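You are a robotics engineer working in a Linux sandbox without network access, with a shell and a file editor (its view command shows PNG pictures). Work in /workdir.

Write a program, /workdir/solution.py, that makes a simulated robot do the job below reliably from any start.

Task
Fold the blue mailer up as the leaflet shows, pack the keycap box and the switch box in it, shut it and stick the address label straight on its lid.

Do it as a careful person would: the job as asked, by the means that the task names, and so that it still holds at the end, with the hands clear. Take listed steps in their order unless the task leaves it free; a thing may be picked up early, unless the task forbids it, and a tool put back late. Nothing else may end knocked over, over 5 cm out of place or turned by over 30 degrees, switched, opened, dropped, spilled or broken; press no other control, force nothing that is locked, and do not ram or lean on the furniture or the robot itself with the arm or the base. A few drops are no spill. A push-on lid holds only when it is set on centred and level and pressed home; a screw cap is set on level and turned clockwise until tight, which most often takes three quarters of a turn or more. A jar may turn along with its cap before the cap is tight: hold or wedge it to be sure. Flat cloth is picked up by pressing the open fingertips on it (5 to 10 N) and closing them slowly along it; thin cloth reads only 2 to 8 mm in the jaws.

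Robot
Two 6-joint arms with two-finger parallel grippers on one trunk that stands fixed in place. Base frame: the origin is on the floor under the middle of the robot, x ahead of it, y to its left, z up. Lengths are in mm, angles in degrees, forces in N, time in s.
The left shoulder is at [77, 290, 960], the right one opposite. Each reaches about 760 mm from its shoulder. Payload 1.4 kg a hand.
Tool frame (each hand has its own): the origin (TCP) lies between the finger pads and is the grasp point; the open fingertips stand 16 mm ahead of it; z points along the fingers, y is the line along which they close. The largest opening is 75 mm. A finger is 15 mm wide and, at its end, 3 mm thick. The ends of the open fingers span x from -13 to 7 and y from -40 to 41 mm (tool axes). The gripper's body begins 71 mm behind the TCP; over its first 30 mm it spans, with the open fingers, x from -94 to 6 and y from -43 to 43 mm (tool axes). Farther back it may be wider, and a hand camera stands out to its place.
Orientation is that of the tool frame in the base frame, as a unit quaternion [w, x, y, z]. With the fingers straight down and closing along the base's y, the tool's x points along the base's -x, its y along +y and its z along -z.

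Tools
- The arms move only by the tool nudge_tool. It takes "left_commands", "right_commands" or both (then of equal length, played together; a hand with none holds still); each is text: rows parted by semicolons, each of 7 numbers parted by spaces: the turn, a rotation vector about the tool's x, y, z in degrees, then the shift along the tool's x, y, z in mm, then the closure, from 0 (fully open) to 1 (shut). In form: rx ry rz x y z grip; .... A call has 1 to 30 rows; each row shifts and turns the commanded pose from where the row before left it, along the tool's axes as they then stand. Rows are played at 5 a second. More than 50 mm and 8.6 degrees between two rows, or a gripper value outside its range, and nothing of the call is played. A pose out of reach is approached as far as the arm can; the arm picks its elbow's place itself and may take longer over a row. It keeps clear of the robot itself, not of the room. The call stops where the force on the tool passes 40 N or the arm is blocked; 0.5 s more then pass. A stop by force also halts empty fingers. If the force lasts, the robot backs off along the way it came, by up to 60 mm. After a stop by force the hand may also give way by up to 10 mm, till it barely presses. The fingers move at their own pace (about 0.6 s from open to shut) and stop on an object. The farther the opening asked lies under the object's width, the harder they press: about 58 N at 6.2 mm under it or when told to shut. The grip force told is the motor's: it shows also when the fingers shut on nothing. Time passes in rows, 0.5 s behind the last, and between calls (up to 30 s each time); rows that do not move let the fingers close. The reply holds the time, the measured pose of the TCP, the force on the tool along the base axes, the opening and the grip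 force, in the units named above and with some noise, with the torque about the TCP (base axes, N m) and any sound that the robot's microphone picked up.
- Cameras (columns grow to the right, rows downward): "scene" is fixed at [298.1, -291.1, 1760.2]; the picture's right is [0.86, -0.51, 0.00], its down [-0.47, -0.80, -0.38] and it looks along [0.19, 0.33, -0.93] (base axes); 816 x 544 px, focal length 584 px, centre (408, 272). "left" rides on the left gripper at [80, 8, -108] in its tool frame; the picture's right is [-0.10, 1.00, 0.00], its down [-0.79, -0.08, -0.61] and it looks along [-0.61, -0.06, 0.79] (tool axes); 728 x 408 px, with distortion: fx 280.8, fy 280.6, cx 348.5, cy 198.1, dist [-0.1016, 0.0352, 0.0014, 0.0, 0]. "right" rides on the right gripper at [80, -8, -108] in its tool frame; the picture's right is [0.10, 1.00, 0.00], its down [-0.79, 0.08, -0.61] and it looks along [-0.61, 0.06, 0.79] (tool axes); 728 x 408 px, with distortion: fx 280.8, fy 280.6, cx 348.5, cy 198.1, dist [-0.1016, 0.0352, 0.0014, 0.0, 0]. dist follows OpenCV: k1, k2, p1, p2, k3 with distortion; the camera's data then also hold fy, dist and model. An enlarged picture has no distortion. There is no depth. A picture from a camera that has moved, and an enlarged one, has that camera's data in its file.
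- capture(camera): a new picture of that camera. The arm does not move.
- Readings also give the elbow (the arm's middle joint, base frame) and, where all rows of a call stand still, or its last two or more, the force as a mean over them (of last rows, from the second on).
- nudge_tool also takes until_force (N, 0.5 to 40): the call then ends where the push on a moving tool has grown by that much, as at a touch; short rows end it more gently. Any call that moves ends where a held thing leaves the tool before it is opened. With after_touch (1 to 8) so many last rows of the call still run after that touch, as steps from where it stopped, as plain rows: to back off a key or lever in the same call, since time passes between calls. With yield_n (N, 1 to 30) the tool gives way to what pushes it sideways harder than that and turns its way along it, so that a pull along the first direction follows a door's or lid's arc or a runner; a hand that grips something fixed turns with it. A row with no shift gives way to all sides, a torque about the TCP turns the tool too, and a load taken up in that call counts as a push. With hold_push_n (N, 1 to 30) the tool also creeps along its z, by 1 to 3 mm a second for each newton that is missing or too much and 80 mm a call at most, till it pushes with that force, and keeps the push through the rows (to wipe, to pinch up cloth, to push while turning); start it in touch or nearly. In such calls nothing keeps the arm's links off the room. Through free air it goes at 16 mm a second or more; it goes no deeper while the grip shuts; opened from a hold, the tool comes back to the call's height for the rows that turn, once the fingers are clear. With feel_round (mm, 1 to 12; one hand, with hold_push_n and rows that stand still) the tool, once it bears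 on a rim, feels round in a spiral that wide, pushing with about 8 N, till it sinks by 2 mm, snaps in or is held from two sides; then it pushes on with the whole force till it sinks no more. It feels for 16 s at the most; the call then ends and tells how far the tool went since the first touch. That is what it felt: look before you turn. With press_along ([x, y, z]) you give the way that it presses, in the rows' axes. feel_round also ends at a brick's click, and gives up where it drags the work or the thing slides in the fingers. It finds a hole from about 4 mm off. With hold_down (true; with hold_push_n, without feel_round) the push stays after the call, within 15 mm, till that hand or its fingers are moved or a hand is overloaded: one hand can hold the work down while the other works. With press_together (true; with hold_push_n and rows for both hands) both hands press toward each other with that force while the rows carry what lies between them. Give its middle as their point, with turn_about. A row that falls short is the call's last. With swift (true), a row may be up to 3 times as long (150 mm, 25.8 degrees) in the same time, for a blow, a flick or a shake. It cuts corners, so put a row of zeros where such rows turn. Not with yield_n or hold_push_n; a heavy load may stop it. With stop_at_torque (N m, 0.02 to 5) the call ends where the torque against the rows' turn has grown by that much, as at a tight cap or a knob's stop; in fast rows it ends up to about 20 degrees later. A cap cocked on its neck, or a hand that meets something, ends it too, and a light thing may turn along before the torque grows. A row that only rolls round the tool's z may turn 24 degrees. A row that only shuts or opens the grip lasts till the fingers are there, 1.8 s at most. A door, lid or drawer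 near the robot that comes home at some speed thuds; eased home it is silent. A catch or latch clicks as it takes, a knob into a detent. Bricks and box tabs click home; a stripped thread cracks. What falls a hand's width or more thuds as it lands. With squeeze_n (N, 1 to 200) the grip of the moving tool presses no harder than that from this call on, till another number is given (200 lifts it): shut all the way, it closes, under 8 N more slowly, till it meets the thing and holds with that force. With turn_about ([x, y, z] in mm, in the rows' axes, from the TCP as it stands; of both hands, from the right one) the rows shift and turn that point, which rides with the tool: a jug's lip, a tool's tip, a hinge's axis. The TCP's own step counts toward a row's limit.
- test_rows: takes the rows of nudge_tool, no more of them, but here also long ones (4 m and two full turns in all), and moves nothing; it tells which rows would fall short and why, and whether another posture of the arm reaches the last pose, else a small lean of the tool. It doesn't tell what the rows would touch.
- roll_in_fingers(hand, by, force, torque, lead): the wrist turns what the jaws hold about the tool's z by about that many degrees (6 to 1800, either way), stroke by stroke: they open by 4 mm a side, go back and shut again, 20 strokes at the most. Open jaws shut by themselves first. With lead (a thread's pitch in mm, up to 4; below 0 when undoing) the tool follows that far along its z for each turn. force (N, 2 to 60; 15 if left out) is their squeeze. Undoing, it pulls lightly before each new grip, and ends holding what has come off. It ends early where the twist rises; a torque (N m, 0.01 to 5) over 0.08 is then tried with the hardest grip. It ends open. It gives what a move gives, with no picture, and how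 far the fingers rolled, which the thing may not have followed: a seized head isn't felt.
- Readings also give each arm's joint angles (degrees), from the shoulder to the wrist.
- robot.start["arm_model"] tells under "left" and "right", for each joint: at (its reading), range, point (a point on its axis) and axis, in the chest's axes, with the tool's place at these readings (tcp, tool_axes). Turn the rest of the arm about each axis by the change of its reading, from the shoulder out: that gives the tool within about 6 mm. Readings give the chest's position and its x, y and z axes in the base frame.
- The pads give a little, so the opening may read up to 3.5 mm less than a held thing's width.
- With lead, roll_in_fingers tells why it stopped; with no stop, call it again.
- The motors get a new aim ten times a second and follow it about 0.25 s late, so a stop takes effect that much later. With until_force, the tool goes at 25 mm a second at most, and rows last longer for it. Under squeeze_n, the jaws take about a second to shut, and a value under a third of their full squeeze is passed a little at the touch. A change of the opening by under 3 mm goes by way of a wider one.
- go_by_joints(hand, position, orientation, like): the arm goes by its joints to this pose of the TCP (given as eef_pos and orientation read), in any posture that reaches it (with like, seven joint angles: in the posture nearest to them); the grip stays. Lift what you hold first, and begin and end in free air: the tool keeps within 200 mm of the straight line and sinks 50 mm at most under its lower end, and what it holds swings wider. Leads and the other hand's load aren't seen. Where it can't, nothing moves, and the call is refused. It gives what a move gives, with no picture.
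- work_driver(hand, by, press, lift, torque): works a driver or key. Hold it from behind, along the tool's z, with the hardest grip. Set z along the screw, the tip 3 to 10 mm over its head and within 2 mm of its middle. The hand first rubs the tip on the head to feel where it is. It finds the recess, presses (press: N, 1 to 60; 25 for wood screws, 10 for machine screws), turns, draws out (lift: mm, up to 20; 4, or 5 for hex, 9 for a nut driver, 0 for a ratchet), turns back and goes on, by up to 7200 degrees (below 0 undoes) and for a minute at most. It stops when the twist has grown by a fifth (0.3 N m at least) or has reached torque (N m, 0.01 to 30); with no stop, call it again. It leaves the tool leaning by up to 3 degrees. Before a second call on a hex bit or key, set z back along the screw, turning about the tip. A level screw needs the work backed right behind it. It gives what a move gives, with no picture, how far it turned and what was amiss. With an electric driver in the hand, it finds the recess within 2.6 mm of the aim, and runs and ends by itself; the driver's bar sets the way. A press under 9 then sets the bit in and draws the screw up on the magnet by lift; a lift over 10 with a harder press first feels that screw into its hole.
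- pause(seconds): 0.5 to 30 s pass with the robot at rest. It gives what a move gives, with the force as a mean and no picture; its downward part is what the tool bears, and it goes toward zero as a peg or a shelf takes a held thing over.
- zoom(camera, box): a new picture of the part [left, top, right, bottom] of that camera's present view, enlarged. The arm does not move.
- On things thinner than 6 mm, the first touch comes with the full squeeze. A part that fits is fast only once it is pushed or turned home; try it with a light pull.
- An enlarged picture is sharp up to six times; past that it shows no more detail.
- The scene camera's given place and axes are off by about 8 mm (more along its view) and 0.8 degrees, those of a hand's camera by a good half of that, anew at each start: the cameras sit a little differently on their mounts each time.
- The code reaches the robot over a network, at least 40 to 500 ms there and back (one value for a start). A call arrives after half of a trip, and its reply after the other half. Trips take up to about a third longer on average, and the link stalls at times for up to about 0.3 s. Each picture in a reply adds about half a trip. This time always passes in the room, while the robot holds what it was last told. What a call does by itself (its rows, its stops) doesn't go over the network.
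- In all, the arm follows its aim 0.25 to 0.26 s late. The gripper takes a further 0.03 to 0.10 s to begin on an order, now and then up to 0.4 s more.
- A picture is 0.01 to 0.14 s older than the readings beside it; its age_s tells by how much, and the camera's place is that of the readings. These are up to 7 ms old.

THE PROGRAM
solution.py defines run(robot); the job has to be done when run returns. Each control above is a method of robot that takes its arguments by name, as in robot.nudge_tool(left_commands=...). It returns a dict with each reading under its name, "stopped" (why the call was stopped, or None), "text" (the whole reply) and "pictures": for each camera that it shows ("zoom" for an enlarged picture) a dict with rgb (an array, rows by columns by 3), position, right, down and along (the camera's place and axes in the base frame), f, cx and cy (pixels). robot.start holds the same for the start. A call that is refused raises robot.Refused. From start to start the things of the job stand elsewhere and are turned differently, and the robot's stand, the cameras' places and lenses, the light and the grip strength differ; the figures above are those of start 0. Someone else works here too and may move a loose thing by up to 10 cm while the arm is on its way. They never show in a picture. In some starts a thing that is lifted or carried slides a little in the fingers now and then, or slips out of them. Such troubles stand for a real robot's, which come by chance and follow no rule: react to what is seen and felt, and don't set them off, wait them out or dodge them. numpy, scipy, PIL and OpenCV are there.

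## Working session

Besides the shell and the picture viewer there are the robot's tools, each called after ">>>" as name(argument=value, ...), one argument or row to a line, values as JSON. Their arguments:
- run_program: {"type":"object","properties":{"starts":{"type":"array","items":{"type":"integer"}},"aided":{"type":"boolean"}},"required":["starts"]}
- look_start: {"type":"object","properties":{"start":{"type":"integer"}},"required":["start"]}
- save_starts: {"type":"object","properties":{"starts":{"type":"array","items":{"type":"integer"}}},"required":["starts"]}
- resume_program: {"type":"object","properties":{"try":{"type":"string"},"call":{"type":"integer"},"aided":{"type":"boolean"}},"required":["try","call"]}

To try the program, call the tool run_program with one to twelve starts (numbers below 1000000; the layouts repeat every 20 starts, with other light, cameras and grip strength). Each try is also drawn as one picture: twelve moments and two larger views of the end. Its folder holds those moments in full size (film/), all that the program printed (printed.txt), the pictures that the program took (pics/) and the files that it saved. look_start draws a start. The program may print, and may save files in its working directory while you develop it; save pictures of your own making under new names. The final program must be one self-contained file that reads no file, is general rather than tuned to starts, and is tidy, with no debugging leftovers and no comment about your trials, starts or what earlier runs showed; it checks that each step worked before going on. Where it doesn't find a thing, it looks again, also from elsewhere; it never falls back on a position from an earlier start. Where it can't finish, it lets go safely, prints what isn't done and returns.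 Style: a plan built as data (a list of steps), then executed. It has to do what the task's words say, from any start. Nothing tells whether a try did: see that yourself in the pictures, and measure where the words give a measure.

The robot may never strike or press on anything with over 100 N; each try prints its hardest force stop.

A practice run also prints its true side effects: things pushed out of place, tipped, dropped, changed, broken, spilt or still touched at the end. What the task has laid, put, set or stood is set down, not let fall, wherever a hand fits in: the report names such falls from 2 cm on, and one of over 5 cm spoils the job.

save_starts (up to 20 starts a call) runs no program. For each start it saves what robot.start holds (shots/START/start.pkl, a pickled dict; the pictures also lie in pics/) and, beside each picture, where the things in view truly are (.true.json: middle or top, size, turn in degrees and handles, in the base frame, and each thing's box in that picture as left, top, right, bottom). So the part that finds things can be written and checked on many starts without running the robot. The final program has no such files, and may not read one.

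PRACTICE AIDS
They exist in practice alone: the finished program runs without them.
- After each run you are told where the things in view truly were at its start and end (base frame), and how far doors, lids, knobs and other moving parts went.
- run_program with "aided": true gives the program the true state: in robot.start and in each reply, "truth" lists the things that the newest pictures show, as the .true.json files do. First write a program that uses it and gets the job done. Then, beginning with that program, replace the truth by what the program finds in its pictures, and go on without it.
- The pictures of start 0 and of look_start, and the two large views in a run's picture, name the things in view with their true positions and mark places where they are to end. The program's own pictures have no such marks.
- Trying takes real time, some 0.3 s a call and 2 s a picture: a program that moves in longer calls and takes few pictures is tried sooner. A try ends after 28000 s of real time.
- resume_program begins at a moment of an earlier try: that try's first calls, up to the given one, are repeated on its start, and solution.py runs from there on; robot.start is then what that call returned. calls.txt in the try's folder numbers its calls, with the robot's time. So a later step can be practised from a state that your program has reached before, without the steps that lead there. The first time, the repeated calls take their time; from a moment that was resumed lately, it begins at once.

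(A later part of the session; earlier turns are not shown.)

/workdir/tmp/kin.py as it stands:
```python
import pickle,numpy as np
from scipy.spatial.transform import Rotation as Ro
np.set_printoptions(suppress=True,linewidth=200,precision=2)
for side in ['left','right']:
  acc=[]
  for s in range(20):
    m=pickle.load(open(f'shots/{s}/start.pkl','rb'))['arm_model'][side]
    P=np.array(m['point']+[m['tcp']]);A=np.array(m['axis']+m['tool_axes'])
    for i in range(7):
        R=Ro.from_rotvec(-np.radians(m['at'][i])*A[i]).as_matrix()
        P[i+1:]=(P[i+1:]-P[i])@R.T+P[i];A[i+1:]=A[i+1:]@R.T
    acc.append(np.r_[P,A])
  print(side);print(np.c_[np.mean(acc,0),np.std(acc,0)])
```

```bash
cd /workdir && cat src/kin.py src/model.py src/room.py src/motion.py
```

```text
import re

import numpy as np
import cv2
from scipy.optimize import least_squares
from scipy.spatial.distance import cdist
from scipy.spatial.transform import Rotation

# ---------------------------------------------------------------- poses

def unit(v):
    v = np.asarray(v, float)
    return v / np.linalg.norm(v)


def rot(rotvec_deg):
    return cv2.Rodrigues(np.radians(np.asarray(rotvec_deg, float)))[0]


def rotvec(R):
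    return np.degrees(Rotation.from_matrix(R).as_rotvec())


def pose(R=np.eye(3), p=(0, 0, 0)):
    T = np.eye(4)
    T[:3, :3], T[:3, 3] = R, p
    return T


def inv(T):
    return pose(T[:3, :3].T, -T[:3, :3].T @ T[:3, 3])


def apply(T, points):
    return np.asarray(points, float) @ T[:3, :3].T + T[:3, 3]


def hinge(point, axis, degrees):
    """The turn about a line, as a pose."""
    R = rot(np.asarray(axis, float) * degrees)
    return pose(R, np.asarray(point, float) - R @ point)


def blend(A, B, s):
    turn = rot(s * rotvec(A[:3, :3].T @ B[:3, :3]))
    return pose(A[:3, :3] @ turn, (1 - s) * A[:3, 3] + s * B[:3, 3])


def wrap(degrees, period=360.0):
    return (degrees + period / 2) % period - period / 2


# ---------------------------------------------------------------- arm kinematics

SIGN = {"left": 1, "right": -1}
OTHER = {"left": "right", "right": "left"}
JOINT_RANGE = np.array([[-148, 173], [-88, 118], [2, 175], [-88, 88], [2, 178], [-118, 118]], float)
CHEST_Z = 960.0


def chain(side):
    """Joint points, joint axes and the tool pose with all six joints at zero."""
    s = SIGN[side]
    points = np.array([[60, 300, 0], [80, 300, 0], [80, 300, 264], [20, 300, 509], [20, 300, 583], [20, 300, 583]], float)
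    axes = np.array([[0, 0, -s], [0, 1, 0], [0, 1, 0], [0, 1, 0], [-s, 0, 0], [0, 1, 0]], float)
    tool = pose(np.array([[1, 0, 0], [0, 0, s], [0, -s, 0]], float).T, (64, 133.7 * s, 583 + CHEST_Z))
    return points * (1, s, 1) + (0, 0, CHEST_Z), axes, tool


CHAIN = {side: chain(side) for side in SIGN}


def forward(side, q):
    """The tool pose, the joint points and the joint axes at joint angles q."""
    points, axes, tool = CHAIN[side]
    T, at, along = np.eye(4), [], []
    for point, axis, angle in zip(points, axes, q):
        at.append(apply(T, point))
        along.append(T[:3, :3] @ axis)
        T = T @ hinge(point, axis, angle)
    return T @ tool, np.array(at), np.array(along)


def inverse(side, T):
    """Joint angles for a tool pose, and the least room to a joint's limit in degrees (below 0: out of reach)."""
    s = SIGN[side]
    x, z = T[:3, 0], T[:3, 2]
    wrist = T[:3, 3] - 44 * x - 166.3 * z - (60, 300 * s, CHEST_Z)
    bearing = np.arctan2(wrist[1], wrist[0])
    out = np.array([np.cos(bearing), np.sin(bearing), 0])
    across = np.array([-out[1], out[0], 0])
    pitch = np.arctan2(z @ out, z[2]) % (2 * np.pi)
    r, h = wrist @ out - 20 - 74 * np.sin(pitch), wrist[2] - 74 * np.cos(pitch)
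    upper, fore, kink = 264.0, np.hypot(60, 245), np.arctan2(60, 245)
    cosine = (r * r + h * h - upper ** 2 - fore ** 2) / (2 * upper * fore)
    bend = np.arccos(np.clip(cosine, -1, 1))
    shoulder = np.arctan2(r, h) - np.arctan2(fore * np.sin(bend), upper + fore * np.cos(bend))
    x0 = out * np.cos(pitch) - np.array([0, 0, np.sin(pitch)])
    roll = np.arctan2(np.cross(x0, x) @ z, x0 @ x)
    q = np.degrees([-s * bearing, shoulder, bend + kink, pitch - shoulder - bend - kink,
                    np.arccos(np.clip(-s * (z @ across), -1, 1)), -s * roll])
    stretch = np.degrees(bend) - 12 if cosine < 1 else -12 - 100 * (cosine - 1)
    return q, min(stretch, (q - JOINT_RANGE[:, 0]).min(), (JOINT_RANGE[:, 1] - q).min())


def read_pose(reply, side):
    w, x, y, z = reply[side + "_orientation"]
    return pose(Rotation.from_quat([x, y, z, w]).as_matrix(), reply[side + "_eef_pos"])


def read_joints(reply, side):
    return np.delete(np.array(reply[side + "_joint angles"], float), 2)


# ---------------------------------------------------------------- the mailer's cut
# Mailer frame: origin in the middle of the floor panel, x to the right, y to the back, z up.

CARD = 2.9


def both_halves(right_half):
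    return right_half + [(-x, y) for x, y in right_half[::-1]]


def make_panels():
    """name: (parent, hinge point, hinge axis, outline), all as in the flat blank."""
    notch = [(10.5 * np.sin(a), -107.1 + 10.5 * np.cos(a)) for a in np.radians([12, 38, 64, 90])]
    corner = [(43.2 + 21 * np.cos(a), 233.7 + 21 * np.sin(a)) for a in np.radians([0, 22.5, 45, 67.5, 90])]
    panels = {
        "floor": (None, None, None, both_halves([(80.25, -50.5), (80.25, 50.5)])),
        "front": ("floor", (0, -50.5, 0), (-1, 0, 0), both_halves(notch + [(76.85, -107.1), (76.85, -50.5)])),
        "back": ("floor", (0, 50.5, 0), (1, 0, 0), both_halves([(76.85, 50.5), (76.85, 107.3)])),
        "lid": ("back", (0, 107.3, 0), (1, 0, 0), both_halves([(69.3, 107.3), (69.3, 204.7)])),
        "tuck": ("lid", (0, 204.7, 0), (1, 0, 0), both_halves([(64.2, 204.7)] + corner)),
    }
    ear = [(76.85, 53.4), (118.6, 53.4), (122.6, 57.5), (122.6, 88.6), (97.5, 103.2), (76.85, 104.4)]
    sided = {
        "front ear": ("front", 76.85, [(x, -y) for x, y in ear[::-1]]),
        "back ear": ("back", 76.85, ear),
        "wing": ("lid", 69.1, [(69.1, 109.5), (76.8, 110.6), (82.4, 113.1), (91.5, 119.2), (100, 127.5),
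                               (110.3, 140.5), (116, 150.4), (116, 180.9), (69.1, 197.8)]),
        "outer": ("floor", 80.25, [(80.25, -50.5), (85, -51.9), (137.3, -51.9), (137.3, 51.9), (85, 51.9), (80.25, 50.5)]),
        "top": ("outer", 137.3, [(137.3, -47.7), (144.05, -47.7), (144.05, 47.7), (137.3, 47.7)]),
        "inner": ("top", 144.05, [(144.05, -47.7), (197.9, -44.5), (197.9, -10.3), (200.9, -7.7),
                                  (200.9, 7.7), (197.9, 10.3), (197.9, 44.5), (144.05, 47.7)]),
    }
    for side, s in (("left", -1), ("right", 1)):
        for name, (parent, x, outline) in sided.items():
            parent = f"{side} {parent}" if parent in sided else parent
            panels[f"{side} {name}"] = (parent, (s * x, 0, 0), (0, -s, 0), [(s * u, v) for u, v in outline[::s]])
    return panels


PANELS = make_panels()
SLOTS = [[(s * x, y) for x, y in [(71, -10.8), (71, 10.8), (75.8, 10.8), (75.8, -10.8)][::s]] for s in (-1, 1)]


def panel_poses(angles):
    """For each panel, the pose that takes its flat points to their folded place."""
    poses = {}
    for name, (parent, point, axis, _) in PANELS.items():
        poses[name] = poses[parent] @ hinge(point, axis, angles.get(name, 0.0)) if parent else np.eye(4)
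    return poses


def edge_samples(outlines, step=5.0):
    """Points on the upper and lower edges of anticlockwise outlines, and the edges' directions."""
    points, tangents = [], []
    for outline in outlines:
        for a, b in zip(np.array(outline), np.roll(outline, -1, axis=0)):
            count = max(1, round(np.linalg.norm(b - a) / step))
            for s in (np.arange(count) + 0.5) / count:
                for z in (-CARD / 2, CARD / 2):
                    points.append([*(a + s * (b - a)), z])
                    tangents.append([*unit(b - a), 0])
    return np.array(points), np.array(tangents)


EDGES = {name: edge_samples([panel[3]]) for name, panel in PANELS.items()}


# ---------------------------------------------------------------- keeping clear

class Block:
    """A box-shaped thing: the pose of its middle and its size."""

    def __init__(self, T, size):
        self.T, self.size = T, np.asarray(size, float)

    def distance(self, points):
        beyond = np.abs(apply(inv(self.T), points)) - self.size / 2
        return np.linalg.norm(np.maximum(beyond, 0), axis=-1) + np.minimum(beyond.max(-1), 0)


TABLE = Block(pose(p=(500, 0, TABLE_Z - 100)), (2000, 2000, 200))
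TRUNK = [Block(pose(p=(0, 0, 840)), (322, 800, 120)), Block(pose(p=(-40, 0, 1300)), (90, 90, 900))]


def panel_blocks(T, angles):
    blocks = []
    for name, P in panel_poses(angles).items():
        low, high = np.min(PANELS[name][3], 0), np.max(PANELS[name][3], 0)
        blocks.append(Block(T @ P @ pose(p=(*(low + high) / 2, 0)), (*(high - low), CARD)))
    return blocks


def make_hand():
    """Balls that fill the hand: x, y, z, radius, and the way they move as the jaws open."""
    finger = [(2, -6, 2, 2), (10, -14, 2, 3), (19, -22, 2.5, 4), (28, -30, 3.3, 4), (37, -38, 5, 4), (47, -47, 7.5, 4), (64, -88, 11.5, 5)]
    balls = [(x, s * r, 16 - back, r, s) for back, end, r, count in finger for x in np.linspace(end + r, 6 - r, count) for s in (-1, 1)]
    balls += [(x, y, z, 14, 0) for x in (-82, -57, -31, -6) for y in (-31, 0, 31) for z in (-72, -90)]
    balls += [(x, 0, -104, 10, 0) for x in (20, 40, 60)] + [(81, 0, -109, 21, 0)] + [(-44, 0, z, 31, 0) for z in (-115, -140, -166)]
    return np.array(balls, float)


HAND = make_hand()
RADII = np.r_[HAND[:, 3], 54, 37, 34, [35] * 7]


def arm_balls(side, q, opening):
    """The middles of the balls that fill a hand, its wrist and its forearm."""
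    T, at, along = forward(side, q)
    fore, out = unit(at[3] - at[2]), along[4] * SIGN[side]
    hand_balls = apply(T, HAND[:, :3] + np.outer(HAND[:, 4], (0, opening / 2, 0)))
    wrist = [at[3], at[4] + 61 * out, at[3] + 0.18 * (at[4] - at[3]) + 36 * out]
    return np.r_[hand_balls, wrist, at[3] + np.outer(np.arange(40, 221, 30), 0.14 * np.cross(fore, along[2]) - fore)]


def clearance(balls, blocks, other=None):
    """The least gap from an arm's balls to the blocks and to the other arm's balls."""
    gaps = [(block.distance(balls) - RADII).min(-1) for block in blocks]
    if other is not None:
        gaps.append(((cdist(balls.reshape(-1, 3), other) - RADII).min(-1).reshape(balls.shape[:-1]) - RADII).min(-1) - 10)
    return np.min(gaps, 0)


def route(side, start, end, openings, blocks, other):
    """Joint angles to pass on a clear way from start to end; None if no such way is found."""
    gap = lambda q: min(clearance(arm_balls(side, q, opening), blocks, other) for opening in openings)
    least = min(gap(start), gap(end), 18) - 3

    def clear(a, b):
        shares = np.linspace(0, 1, int(np.abs(b - a).max() / 2.5) + 2)
        ways = ([arm_balls(side, a + s * (b - a), opening) for s in part for opening in openings] for part in (shares[::4], shares))
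        return all(clearance(np.array(way), blocks, other).min() > least for way in ways)

    if clear(start, end):
        return [end]
    random = np.random.default_rng(0)
    trees = [[start]], [[end]]
    for attempt in range(400):
        grown, far = trees[attempt % 2], trees[1 - attempt % 2]
        branch, spread = grown[random.integers(len(grown))], min(25 + attempt, 90)
        T = blend(forward(side, branch[-1])[0], forward(side, far[0][0])[0], max(0, random.uniform(-0.5, 0.6)))
        shift = spread * (random.normal(size=3) * 0.8 + (-0.2, 0.5 * SIGN[side], 0.9))
        q, margin = inverse(side, pose(p=shift) @ T @ pose(rot(random.normal(size=3) * spread / 8)))
        if margin < 5 or gap(q) < least + 8 or not clear(branch[-1], q):
            continue
        grown.append(branch + [q])
        for meeting in sorted(far, key=lambda way: np.abs(way[-1] - q).max() + 15 * len(way))[:3]:
            if clear(q, meeting[-1]):
                return (grown[-1] + meeting[::-1])[::1 - 2 * (attempt % 2)][1:]
    return None


# ---------------------------------------------------------------- moving the arms

STIFFNESS = np.radians([80, 80, 80, 10, 10, 10])    # N m per degree of lag
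JAWS = 75.0
TIP = np.array([0.5, 0, 16.0])


class Trouble(Exception):
    """A step didn't come out as it should."""


class Aim:
    """A true tool pose, the opening of the jaws and the force that the fingertips are to put on the world."""

    def __init__(self, T, opening=0.0, force=(0, 0, 0)):
        self.T, self.opening, self.force = T, opening, np.asarray(force, float)

    def toward(self, other, s):
        return Aim(blend(self.T, other.T, s), (1 - s) * self.opening + s * other.opening,
                   (1 - s) * self.force + s * other.force)

    def but(self, shift=(0, 0, 0), opening=None, force=(0, 0, 0)):
        return Aim(pose(p=shift) @ self.T, self.opening if opening is None else opening, force)


class Arm:
    """One arm's last reading, last aim and the pose that its motors were last told."""

    def __init__(self, side, reply):
        self.side = side
        self.read(reply)
        self.aim = Aim(read_pose(reply, side), self.opening)
        self.halt(reply)

    def halt(self, reply):
        """After a stop, the motors are told to stay where the arm is."""
        self.told, self.aim = read_pose(reply, self.side), self.aim.but()
        self.wanted, self.sense, self.trim = self.q, np.zeros(6), np.zeros(6)

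    def read(self, reply):
        self.q = inverse(self.side, read_pose(reply, self.side))[0]
        self.opening = reply[self.side + "_grip_width"]

    def row(self, aim, q):
        """The next row, led ahead of the joint readings q by what friction and the aim's force will take."""
        T, at, along = forward(self.side, q)
        self.sense = np.clip(self.sense + (q - self.wanted) / 0.12, -1, 1)
        friction = np.array([0.25, 0.2, 0.5, 0.5, 0.53, 0.47]) + (0, 0.06, 0, 0, 0, 0) * np.abs(gravity_torque(self.side, q))
        torque = np.cross(along, apply(T, TIP) - at) @ aim.force / 1000
        lead = q + self.sense * friction + self.trim + torque / STIFFNESS
        told = forward(self.side, np.clip(lead, JOINT_RANGE[:, 0] + (3, 3, 22, 3, 3, 3), JOINT_RANGE[:, 1] - 3))[0]
        step = inv(self.told) @ told
        self.told, self.aim, self.wanted = told, aim, q
        return [*rotvec(step[:3, :3]), *step[:3, 3], np.clip(1 - aim.opening / JAWS, 0, 1)]


class Body:
    """Both arms, moved along true poses."""

    def __init__(self, robot):
        self.robot, self.belief = robot, Belief()
        self.arms = {side: Arm(side, robot.start) for side in SIGN}
        self.lenses = {name: View(picture) for name, picture in robot.start["pictures"].items()}
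        self.mounts = {side: inv(self.arms[side].told) @ self.lenses[side].told for side in SIGN}
        self.heard = ""

    def tool(self, side):
        return self.belief.tool(side, self.arms[side].q)

    def take(self, reply):
        for arm in self.arms.values():
            arm.read(reply)
        self.heard += " ".join(line for line in reply["text"].splitlines() if "sound" in line or "click" in line)
        self.reply = reply

    def reset(self, side, T):
        """Go to a pose as it is read, which also makes the motors' aim known."""
        arm = self.arms[side]
        x, y, z, w = Rotation.from_matrix(T[:3, :3]).as_quat()
        self.take(self.robot.go_by_joints(hand=side, position=T[:3, 3].tolist(), orientation=[w, x, y, z]))
        arm.told, arm.wanted, arm.sense = T, inverse(side, T)[0], np.zeros(6)
        arm.aim = Aim(self.belief.tool(side, arm.wanted), arm.aim.opening)

    def steps(self, side, aims, speed, by_joints):
        """The aims and joint readings, one for each row, along a way."""
        arm, out = self.arms[side], []
        last = Aim(self.belief.tool(side, arm.wanted), arm.aim.opening, arm.aim.force)
        last_q = arm.wanted
        for aim in aims:
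            q = self.belief.joints(side, aim.T)
            D = inv(last.T) @ aim.T
            effort = max(np.linalg.norm(D[:3, 3]), 4 * np.linalg.norm(rotvec(D[:3, :3])), 4 * np.abs(q - last_q).max())
            count = int(max(effort / (0.2 * speed), np.linalg.norm(aim.force - last.force) / 5,
                            abs(aim.opening - last.opening) / min(25, 0.4 * speed))) + 1
            for s in np.arange(1, count + 1) / count:
                between = last.toward(aim, s)
                out.append((between, last_q + s * (q - last_q) if by_joints else self.belief.joints(side, between.T)))
            last, last_q = aim, q
        return out

    def play(self, steps, **options):
        """Send the rows. Card that folds between the jaws can end a call as if it had slipped; the rest is then sent anew."""
        first, count = 0, max(map(len, steps.values()))
        while first < count:
            rows = {side: np.array([self.arms[side].row(*way[min(i, len(way) - 1)]) for i in range(first, min(count, first + 30))])
                    for side, way in steps.items()}
            every = np.concatenate(list(rows.values()))
            swift = np.linalg.norm(every[:, :3], axis=1).max() > 8.5 or np.linalg.norm(every[:, 3:6], axis=1).max() > 49
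            commands = {side + "_commands": "; ".join(" ".join(f"{v:.4f}" for v in row) for row in table)
                        for side, table in rows.items()}
            reply = self.robot.nudge_tool(swift=bool(swift), **commands, **options)
            self.take(reply)
            why = reply["stopped"] or ("out of reach" if "short by" in reply["text"] else "")
            if why:
                for side in steps:
                    self.arms[side].halt(reply)
                if "left the tool" not in why:
                    raise Trouble(f"the arm was stopped ({why})")
            row = re.search(r"row (\d+)", why)
            first += int(row.group(1)) if row else 30

    def move(self, ways, speed=150.0, by_joints=False, **options):
        """Take each named hand through its list of aims, both at once."""
        self.play({side: self.steps(side, aims, speed, by_joints) for side, aims in ways.items()}, **options)

    def balls(self, side, aim=None):
        aim = aim or self.arms[side].aim
        return arm_balls(side, inverse(side, aim.T)[0], aim.opening)

    def travel(self, side, aim, blocks, speed=300.0):
        """Take a hand to an aim through free air, round the blocks and the other arm."""
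        now = self.arms[side].aim
        way = route(side, inverse(side, now.T)[0], inverse(side, aim.T)[0], {now.opening, aim.opening},
                    [TABLE] + TRUNK + blocks, self.balls(OTHER[side]))
        if way is None or clearance(self.balls(side, aim), [], self.balls(OTHER[side])) < 0:
            raise Trouble(f"there is no clear way for the {side} hand")
        stops = [Aim(forward(side, q)[0], aim.opening) for q in way[:-1] for _ in range(2)]
        self.move({side: stops + [aim]}, speed, by_joints=True)

    def settle(self, side, within=1.0):
        """Take out what friction has left between a free hand and its aim."""
        arm = self.arms[side]
        q = self.belief.joints(side, arm.aim.T)
        for _ in range(3):
            if np.linalg.norm(apply(self.tool(side), TIP) - apply(arm.aim.T, TIP)) < within:
                break
            short = np.sign(q - arm.q) == np.sign(arm.sense)
            arm.trim = np.clip(np.where(short, arm.trim + (q - arm.q), 0), -1, 1)
            arm.wanted = arm.q
            self.play({side: [(arm.aim, q)]})
        arm.trim = np.zeros(6)

    def picture(self, name, points=None):
        """A new picture; with points, enlarged to just hold them."""
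        if points is None:
            return View(self.robot.capture(camera=name)["pictures"][name])
        lens = self.lenses[name]
        camera = self.belief.camera(name, lens)() if name == "scene" else self.tool(name) @ self.mounts[name]
        pixels = lens.project(apply(inv(camera), points))
        half = lens.size / 2 * np.clip((np.ptp(pixels, axis=0) / lens.size).max(), 1 / 6, 1)
        middle = np.clip((pixels.min(0) + pixels.max(0)) / 2, half, lens.size - half)
        box = [int(round(v)) for v in (*(middle - half), *(middle + half))]
        return View(self.robot.zoom(camera=name, box=box)["pictures"]["zoom"])

    def camera(self, name, view):
        return self.belief.camera(name, view, None if name == "scene" else self.arms[name].q)()

    def look(self, name, parts=tuple(PANELS), margin=25):
        """Update the belief from a picture of the mailer; gives the fit's score."""
        if name != "scene":
            return self.belief.see_mailer(name, self.picture(name), self.arms[name].q, parts)
        poses = panel_poses(self.belief.angles())
        points = np.concatenate([apply(self.belief.mailer() @ poses[part], EDGES[part][0][::8]) for part in PANELS])
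        points = np.concatenate([points + shift for shift in np.r_[np.eye(3), -np.eye(3)] * margin])
        return self.belief.see_mailer(name, self.picture(name, points), None, parts)

    def see_fingertips(self, side):
        """Learn how the hand's camera sits from where it sees the open fingertips, with the blank behind them."""
        arm, mount = self.arms[side], self.mounts[side]
        frame = [(x, y, z) for x, z in ((20, 25), (-5, -15)) for y in (-58, 58)]
        view = self.picture(side, apply(self.tool(side), frame))
        tips = np.array([(5.6, s * (arm.opening / 2 + 1.0), 15.7) for s in (-1, 1)])
        guesses, behind = (view.project(apply(inv(mount), tips - (0, 0, back))) for back in (0, 20))
        found = [find_fingertip(view, guess, unit(guess - root)) for guess, root in zip(guesses, behind)]
        if any(tip is None for tip in found):
            return False
        self.belief.observe(lambda x: (view.project(apply(inv(mount @ twist(self.belief.get(side + " mount", x))), tips))
                                       - found).ravel(), 0.15 * view.focal[0] / 150)
        return True


def facing(z, x):
    """The tool's axes with the fingers along z and the camera as near toward x as can be."""
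    z = unit(z)
    x = unit(np.asarray(x, float) - z * (z @ x))
    return np.c_[x, np.cross(z, x), z]


def tip_at(point, R, tip=TIP):
    return pose(R, np.asarray(point, float) - R @ tip)


def parked(side):
    return pose(facing((0, 0, -1), (-1, -0.6 * SIGN[side], 0)), (250, 430 * SIGN[side], 1010))
```

```bash
cd /workdir && cat src/strokes.py src/job.py tmp/dev.py tmp/p1.py tmp/p2.py tmp/e27.py
```

```text
# ---------------------------------------------------------------- strokes, in the mailer's frame
# They are written for the mailer's right half; hand() mirrors them for the left one.

def sin(degrees):
    return np.sin(np.radians(degrees))


def cos(degrees):
    return np.cos(np.radians(degrees))


def hand(side, point, stance, opening=0.0, finger=0, force=(0, 0, 0)):
    """The aim that puts a fingertip on a point.

    stance: where the camera points (0 to the front, 90 outward), the tilt toward finger +1, the lean toward the camera.
    """
    azimuth, tilt, lean = stance
    mirror = np.array([-SIGN[side], 1, 1])
    camera, across, up = np.array([[sin(azimuth), -cos(azimuth), 0], [cos(azimuth), sin(azimuth), 0], [0, 0, 1]])
    tilted, closing = up * cos(tilt) + across * sin(tilt), across * cos(tilt) - up * sin(tilt)
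    R = facing(-(tilted * cos(lean) + camera * sin(lean)) * mirror, (camera * cos(lean) - tilted * sin(lean)) * mirror)
    return Aim(tip_at((point - closing * finger * opening / 2) * mirror, R), opening, force * mirror)


def on(panel, u, v, angles, off=0.0):
    """Where a point of the flat blank comes to lie; off is its distance from the panel's middle, toward the outer face."""
    return apply(panel_poses(angles)[panel], (u, v, -off))


# ---------------------------------------------------------------- working at the mailer

class Bench(Body):
    """The robot at its table: moves that are given in the mailer's frame and keep clear of what stands there."""

    def __init__(self, robot):
        super().__init__(robot)
        self.things = {}

    def placed(self, aim, frame=None):
        frame = self.belief.frame() if frame is None else frame
        return Aim(frame @ aim.T, aim.opening, frame[:3, :3] @ aim.force)

    def blocks(self):
        return list(self.things.values()) + panel_blocks(self.belief.mailer(), self.belief.angles())

    def margin(self, side, aims, partner=None, frame=None):
        """How much room (mm or degrees) a stroke has to the arm's limits, the things and the other hand's aim."""
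        other = partner and self.balls(OTHER[side], self.placed(partner, frame))
        aims = [self.placed(aim, frame) for aim in aims]
        gaps = clearance(np.array([self.balls(side, aim) for aim in aims]), TRUNK + list(self.things.values()), other)
        return min(gaps.min(), min(inverse(side, aim.T)[1] for aim in aims) - 4)

    def reach(self, side, aim):
        self.travel(side, self.placed(aim), self.blocks())

    def stroke(self, side, aims, speed=80.0):
        self.move({side: [self.placed(aim) for aim in aims]}, speed)

    def hold(self, side, aim, force=14.0, above=25.0):
        """Press on the card; aim puts the fingertips on its upper face."""
        self.reach(side, aim.but((0, 0, above)))
        self.stroke(side, [aim.but((0, 0, 8)), aim.but((0, 0, 1.5)), aim.but((0, 0, 1.5), force=(0, 0, -force))])

    def release(self, side, above=25.0):
        aim = self.arms[side].aim
        self.move({side: [aim.but(), aim.but((0, 0, above))]})

    def park(self, side):
        self.travel(side, Aim(parked(side), self.arms[side].aim.opening), self.blocks())

    def wait(self, seconds):
        self.take(self.robot.pause(seconds=seconds))

# ---- development helpers
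import pickle,time,os,sys
np.set_printoptions(suppress=True,linewidth=200,precision=1)
_out=open('log.txt','w')
def say(*a): print(*a,file=_out,flush=True)
SHORT={'front wall':'front','back wall':'back','lid':'lid','tuck flap':'tuck'}
for _s in SIGN:
    for _a,_b in [('front ear','front ear'),('back ear','back ear'),('lid wing','wing'),('outer wall','outer'),('wall top','top'),('inner wall','inner')]: SHORT[f'{_s} {_a}']=f'{_s} {_b}'
def abbr(n): return ''.join(w[0] for w in n.split()).upper() if ' ' in n else n
class Spy:
    def __init__(self,robot,n=0):
        self.r=robot;self.n=n;self.start=robot.start;self.Refused=robot.Refused;self.truth={};self.t=0;self.fresh={}
        for t in robot.start.get('truth',[]): self.truth[t['name']]=t
    def __getattr__(self,k):
        f=getattr(self.r,k)
        def g(**kw):
            self.n+=1
            r=f(**kw);self.t=r.get('t',self.t)
            if r.get('pictures'):
                self.fresh={t['name']:t for t in r.get('truth',[])};self.truth.update(self.fresh)
            odd=[l for l in r['text'].splitlines() if k in('nudge_tool','go_by_joints','pause') and not l.startswith(('t:','left_','right_','chest','left joints allow','right joints allow','stops so far'))]
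            if odd: say('   !',self.n,k,odd)
            return r
        return g
    def angles(self):
        A={SHORT[n[12:]]:t['now'] for n,t in self.fresh.items() if n[12:] in SHORT};m=self.fresh.get('blue mailer')
        for n,t in self.fresh.items():
            if n.endswith(' ear') and m and n.split()[3] not in A:
                s,w=n.split()[2:4];v=rot((0,0,-m['yaw']))@t['axis']*SIGN[s]*(1 if w=='back' else -1);A[w]=np.degrees(np.arctan2(v[2],v[1]*(1 if w=='back' else -1)))
        return A
def peek(b,label='',w=230):
    M=b.belief.frame()
    b.picture('scene',apply(M,[(-w,-w*.55,0),(w,-w*.55,0),(-w,w*.75,0),(w,w*.75,0)]))
    m=b.robot.fresh.get('blue mailer',{})
    say('peek',b.robot.n,'t',b.robot.t,label,m.get('centre'),m.get('yaw'),m.get('tilt'),' '.join(f'{abbr(k)}={v:.0f}' for k,v in sorted(b.robot.angles().items()) if abs(v)>.6))
def where(b,side,label=''):
    M=inv(b.belief.frame());a=b.arms[side]
    say('  ',side,label,'aim',apply(M@a.aim.T,TIP),'is',apply(M@b.tool(side),TIP),'lag',inverse(side,a.told)[0]-a.q,'F',M[:3,:3]@b.reply[side+'_wrist_force'],'w',a.opening)
def save(b,name):
    r=b.robot;b.robot=None;pickle.dump((r.n,b.__dict__ if False else dump(b)),open(f'ck_{name}.pkl','wb'));b.robot=r;say('CHECKPOINT',name,'call',r.n,'t',r.t)
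def dump(o):
    if type(o).__name__ in CLS(): return ('@',type(o).__name__,{k:dump(v) for k,v in o.__dict__.items()})
    if isinstance(o,dict): return {k:dump(v) for k,v in o.items()}
    if isinstance(o,list): return [dump(v) for v in o]
    return o
def CLS(): return {k:v for k,v in globals().items() if isinstance(v,type) and k in('Body','Bench','Block','Job','Arm','Aim','Belief','View')}
def undump(o):
    if isinstance(o,tuple) and len(o)==3 and isinstance(o[0],str) and o[0]=='@':
        c=CLS()[o[1]];x=c.__new__(c);x.__dict__.update({k:undump(v) for k,v in o[2].items()});return x
    if isinstance(o,dict): return {k:undump(v) for k,v in o.items()}
    if isinstance(o,list): return [undump(v) for v in o]
    return o
def load(robot,run,name):
    n,d=pickle.load(open(f'/workdir/runs/{run}/ck_{name}.pkl','rb'));b=undump(d);b.robot=Spy(robot,n);return b
sd=lambda a:np.sin(np.radians(a));cd=lambda a:np.cos(np.radians(a))
def go(b,speed=150,by_joints=False,**ways):
    M=b.belief.frame()
    b.move({s:[Aim(M@a.T,a.opening,M[:3,:3]@a.force) for a in w] for s,w in ways.items()},speed,by_joints)
def press(side,x,y,st,F=15,w=0): return [hand(side,(x,y,z),st,w,0,(0,0,f)) for z,f in((10,0),(3,0),(3,-F))]
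L,R='left','right'
def low(b,side):
    T=inv(b.belief.frame())@b.tool(side);w=b.arms[side].opening
    P=apply(T,[(x,s*w/2,16) for x in(-5,6) for s in(-1,1)]);return P[P[:,2].argmin()]
def calibrate(robot):
    b=Bench(Spy(robot));B=b.belief
    for s in SIGN: b.reset(s,parked(s))
    v=b.picture('scene');m,sc=find_blank(v,v.told)
    B.expect('mailer',m,(8,8,3));b.look('scene')
    M=B.mailer()
    for s in SIGN:
        foot=CHAIN[s][0][0]
        for k,(h,lean,side,roll) in enumerate([(50,25,0,0),(110,10,0,-70),(100,15,0,70),(70,45,0,0),(80,15,30,20),(80,15,-30,-20)]):
            p=apply(M,(0,10,h));out=unit((p-foot)*(1,1,0));ac=np.cross((0,0,1),out)
            z=unit(np.tan(np.radians(lean))*out+np.tan(np.radians(side))*ac-(0,0,1))
            Rr=facing(z,-out)@rot((0,0,roll))
            if k==0:
                ray=Rr@unit((-75,0,124));p=apply(M,(0,20,0))-ray*h/-ray[2]
            b.move({s:[Aim(tip_at(p,Rr),75)]},350,True)
            if k==0: b.see_fingertips(s)
            b.look(s)
        b.move({s:[Aim(parked(s),0)]},350,True)
    save(b,'cal');return b
def lift(b,side,h=25,speed=150):
    a=b.arms[side].aim;b.move({side:[a.but(),a.but((0,0,h))]},speed)
def wait(b,s): b.take(b.robot.pause(seconds=s))

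def true_things(b):
    for n in('keycap box','switch box','label feeder','address label'):
        t=b.robot.truth.get(n)
        if t: b.things[n]=Block(pose(rot((0,0,t['yaw'])),t['centre']),t['size'])
def sync(b,label='',w=200):
    peek(b,label,w)
    for k,v in b.robot.angles().items(): b.belief.expect(k,v,1)
def upgrade(b):
    o=b.belief;n=Belief();ix=np.concatenate([n.index[k] for k in o.index]);n.x[ix]=o.x;n.P[np.ix_(ix,ix)]=o.P;b.belief=n;b.__class__=Bench;b.things={}
    import json
    for t in json.load(open('/workdir/shots/10/pics/000_scene.true.json'))['things']: b.robot.truth.setdefault(t['name'],t)
    true_things(b);return b
def hpeek(b,side,label='',w=60):
    b.picture(side,apply(b.tool(side),[(x,y,z) for x,z in((25,30),(-15,-15)) for y in(-w,w)]))
    m=b.robot.fresh.get('blue mailer',{})
    say('hpeek',b.robot.n,'t',b.robot.t,label,'w',b.arms[side].opening,m.get('centre'),m.get('yaw'),m.get('tilt'),' '.join(f'{abbr(k)}={v:.0f}' for k,v in sorted(b.robot.angles().items()) if abs(v)>.6))
def rows(b,side,aims,**k): b.play({side:[(a,b.belief.joints(side,a.T)) for a in map(b.placed,aims)]},**k)
def cmp(b,label=''):
    m=b.robot.fresh.get('blue mailer',{});A=b.robot.angles();B=b.belief
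    say('cmp',b.robot.n,'t',b.robot.t,label,B.get('mailer'),m.get('centre'),m.get('yaw'),m.get('tilt'),' '.join(f'{abbr(k)}={v:.0f}/{A.get(k,np.nan):.0f}' for k,v in B.angles().items() if abs(v)>1.5 or abs(A.get(k,0))>1.5))

def nips(b,side,crease,x,az,tmax,hold=7):
    B=b.belief;hy=PANELS[crease][1][1];d,r={'front':(1,56.6),'tuck':(-1,50)}[crease];f=d*round(sin(az))
    def N(a,t,w,g,F=13,z=0):
        aim=hand(side,(x,hy+d*a,1.5+z),(az,f*d*d*t*(1),0),w,f,(0,0,-F));aim.opening=g;return aim
    for k in range(6):
        al=B.get(crease)[0];c=r*cos(al);a=min(75-c-5.5-3*(al>8),15);t0=-3 if al<4 else -1
        if k==0: b.reach(side,N(a,t0,75,75,0,30));b.look(side);cmp(b,'pre')
        b.stroke(side,[N(a,t0,75,75,0,20),N(a,t0,75,75,0,6),N(a,t0,75,75,0,1),N(a,t0,75,75)],100)
        rows(b,side,[N(a-3,t0,c+a-3,0)]*3,squeeze_n=8);w0=b.arms[side].opening
        if al<30 and w0<c-8: say('missed',w0);w=w0;guess=al
        else:
            rows(b,side,[N((a-3)*max(0,1-1.5*s)+1,tmax*s,(c+(a-3)*max(0,1-1.5*s))*(1-s*.5*(al>33)),0,min(13,17-11*s)) for s in np.arange(1,7)/6]);w=b.arms[side].opening
            rows(b,side,[N(1,tmax,w,0,5)]*3);w2=b.arms[side].opening;hpeek(b,side,(k,w0,w,w2));w=w2
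            if w<8 and al>25:
                wait(b,hold);hpeek(b,side);b.stroke(side,[N(1,0,w,0,3)],150);b.stroke(side,[N(14,0,40,40,0,6),N(14,0,40,40,0,65)],150)
                B.expect(crease,.6*(90+tmax),8);B.loosen('mailer',(6,6,3));b.look(side);cmp(b,'done');return
            guess=.5*(tmax+np.degrees(np.arccos(min(1,w/r)))) if w>8 else al+5
            b.stroke(side,[N(8,tmax-10,75,75,0,8)],200)
        b.stroke(side,[N(a,0,75,75,0,30)],200)
        B.expect(crease,guess,8);B.loosen('mailer',(6,6,3));b.look(side);cmp(b,k)
def drag(b,side,to):
    B=b.belief;b.hold(side,hand(side,(10,5,1.5),(90,0,0),70),12,62)
    a=b.arms[side].aim;D=pose(rot((0,0,to[2])),(*to[:2],741.45))@inv(B.frame());T=D@a.T;F=unit((T-a.T)[:3,3])*6.5-(0,0,12)
    b.move({side:[Aim(a.T,a.opening,F),Aim(T,a.opening,F),Aim(T,a.opening,(0,0,-10))]},80);b.release(side,40)
    B.expect('mailer',to,(10,10,4));b.look('scene');cmp(b,'dragged')

def ear_way(which,wall,top=143):
    s={'back':1,'front':-1}[which];out=[];angs=[]
    for a in (-22,0,25,50,75,100,125,top):
        A={which:wall,'right '+which+' ear':a};k=max(a,0)/top
        st=(0,42+14*k,15+10*k) if s>0 else (0,35+15*k,15-5*k)
        out.append((on('right '+which+' ear',110,s*72,A,4),st));angs.append(min(140,max(a,0)))
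    return out,angs
def lid_grip(side,back,lid,w=0,x=56,lean=57,F=(0,0,0)):
    return hand(side,on('lid',x,160,{'back':back,'lid':lid}),(90,90-back-lid,lean),w,0,F)
def flap(side,al,be,tilt,w=None,y=-8,lean=38,u=179):
    A={'right outer':al,'right top':min(.7*be,90),'right inner':be-min(.7*be,90)};p=on('right inner',u,y,A,2.5)
    if w is None: w=(82.5-p[0])/cos(tilt)
    return hand(side,p,(0,tilt,min(lean,15+al/4)),w,-1),{k.replace('right',side):v for k,v in A.items()}
ROLL=[(20,0,52,0),(40,0,52,0),(60,0,48,0),(78,0,42,0),(90,0,40,10),(90,25,36,30),(90,50,32,42),(90,75,28),(90,100,24),(90,125,18),(90,150,10),(90,170,3)]
def rolled(side,a,deg,up=0):
    s=-SIGN[side];return Aim(pose(p=(0,0,up))@hinge((s*80.25,0,0),(0,s,0),deg)@a.T,a.opening)
def tipped(x,z,deg=10,up=3): return apply(hinge((-80.25,0,0),(0,-1,0),deg),(x,-5,z))+(0,0,up)
def grip_lid(b,o):
    bk=b.belief.get('back')[0];a=lid_grip(o,bk,0,40);s=-SIGN[o]
    b.reach(o,a.but((s*75,5,30)));b.stroke(o,[a],100);b.settle(o)
    rows(b,o,[a.but(opening=w) for w in(26,12,0,0,0)],squeeze_n=50);hpeek(b,o,'grip')
def ear(b,side,which,hold=5):
    B=b.belief;w,an=ear_way(which,B.get(which)[0]);A=[hand(side,p,st) for p,st in w];out=-SIGN[side]
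    b.reach(side,A[0].but((out*35,0,30)));b.stroke(side,A,100);wait(b,hold);hpeek(b,side,which)
    b.stroke(side,[A[6],A[5],A[4],A[3],A[3].but((out*30,0,40))],150);B.expect(f'{side} {which} ear',80,5);hpeek(b,side,'off')
def front_push(b,side,x=25):
    A=[hand(side,on('front',x,-94,{'front':a},4),(90,-24,25),force=np.array([0,sin(a),cos(a)])*(2*(a>80)+2.5*(a>140))) for a in(55,75,95,115,135,155)]
    b.reach(side,A[0].but((0,0,45)));b.stroke(side,A,100);wait(b,6);hpeek(b,side,'front')
    rows(b,side,[A[1]]);b.stroke(side,[A[0].but((0,0,45))],150);b.belief.expect('front',84,2);hpeek(b,side);assert b.robot.angles()['front']>81
def carry(b,o,to,aim):
    B=b.belief;B.x[B.index['mailer']]=to;b.stroke(o,[aim.but(),aim])
def side_up(b,side):
    o=OTHER[side];U=lambda x,z,t=52:hand(side,tipped(x,z),(0,t,20))
    b.reach(side,U(222,-8));b.stroke(o,[rolled(o,lid_grip(o,80,0),10,3)])
    b.stroke(side,[U(215,-27),U(178,-24),U(178,-10)]);hpeek(b,side,'under',100)
    b.stroke(o,[lid_grip(o,80,0)])
    b.stroke(side,[flap(side,*r)[0] for r in ROLL[1:4]]);hpeek(b,side,'up',100)
    b.stroke(o,[lid_grip(o,89,11,F=(0,0,-.5))])
def side_over(b,side):
    b.stroke(side,[flap(side,*r)[0] for r in ROLL[4:9]],60);hpeek(b,side,'100',90)
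    b.stroke(side,[flap(side,*r)[0] for r in ROLL[9:]],60);hpeek(b,side,'170',90)
    a=hand(side,(77,-8,22),(0,0,38),12)
    for q in(20,50): rows(b,side,[a.but(opening=0)]*4,squeeze_n=q);hpeek(b,side,('squeezed',q))
    b.stroke(side,[a.but(opening=30),a.but((0,-15,60),30)]);b.stroke(OTHER[side],[lid_grip(OTHER[side],85,0)]);hpeek(b,side,'let go',130);say(b.heard)
    save(b,'s'+side[0])

def back_push(b,side):
    P=lambda a,l,f:lid_grip(side,a,l,F=np.array([0,-sin(a),cos(a)])*f)
    b.stroke(side,[P(95,3,1.6),P(115,0,1.6),P(135,-3,2),P(155,-9,3)],100);wait(b,6);hpeek(b,side,'back');where(b,side)
    b.stroke(side,[P(135,-3,1),P(110,0,1),P(88,0,0)],350);b.belief.expect('back',88,2)
    a=P(88,0,0).but(opening=40);b.stroke(side,[a,a.but((-SIGN[side]*75,0,30),40)],150);hpeek(b,side,'free')

def run(robot):
    b=load(robot,'054_start10','b');B=b.belief;B.expect('back',80,1)
    side,o=L,R
    b.hold(R,hand(R,(124,-15,2.5),(0,32,25)),12,62);front_push(b,L,15);grip_lid(b,L);back_push(b,L);b.release(R,62);save(b,'f')
    b.stroke(L,[lid_grip(L,88,0).but((-95,0,30),0)])
    grip_lid(b,o);carry(b,o,(392,108,-90),lid_grip(o,88,0))
    ear(b,side,'back');ear(b,side,'front');save(b,'e')
```

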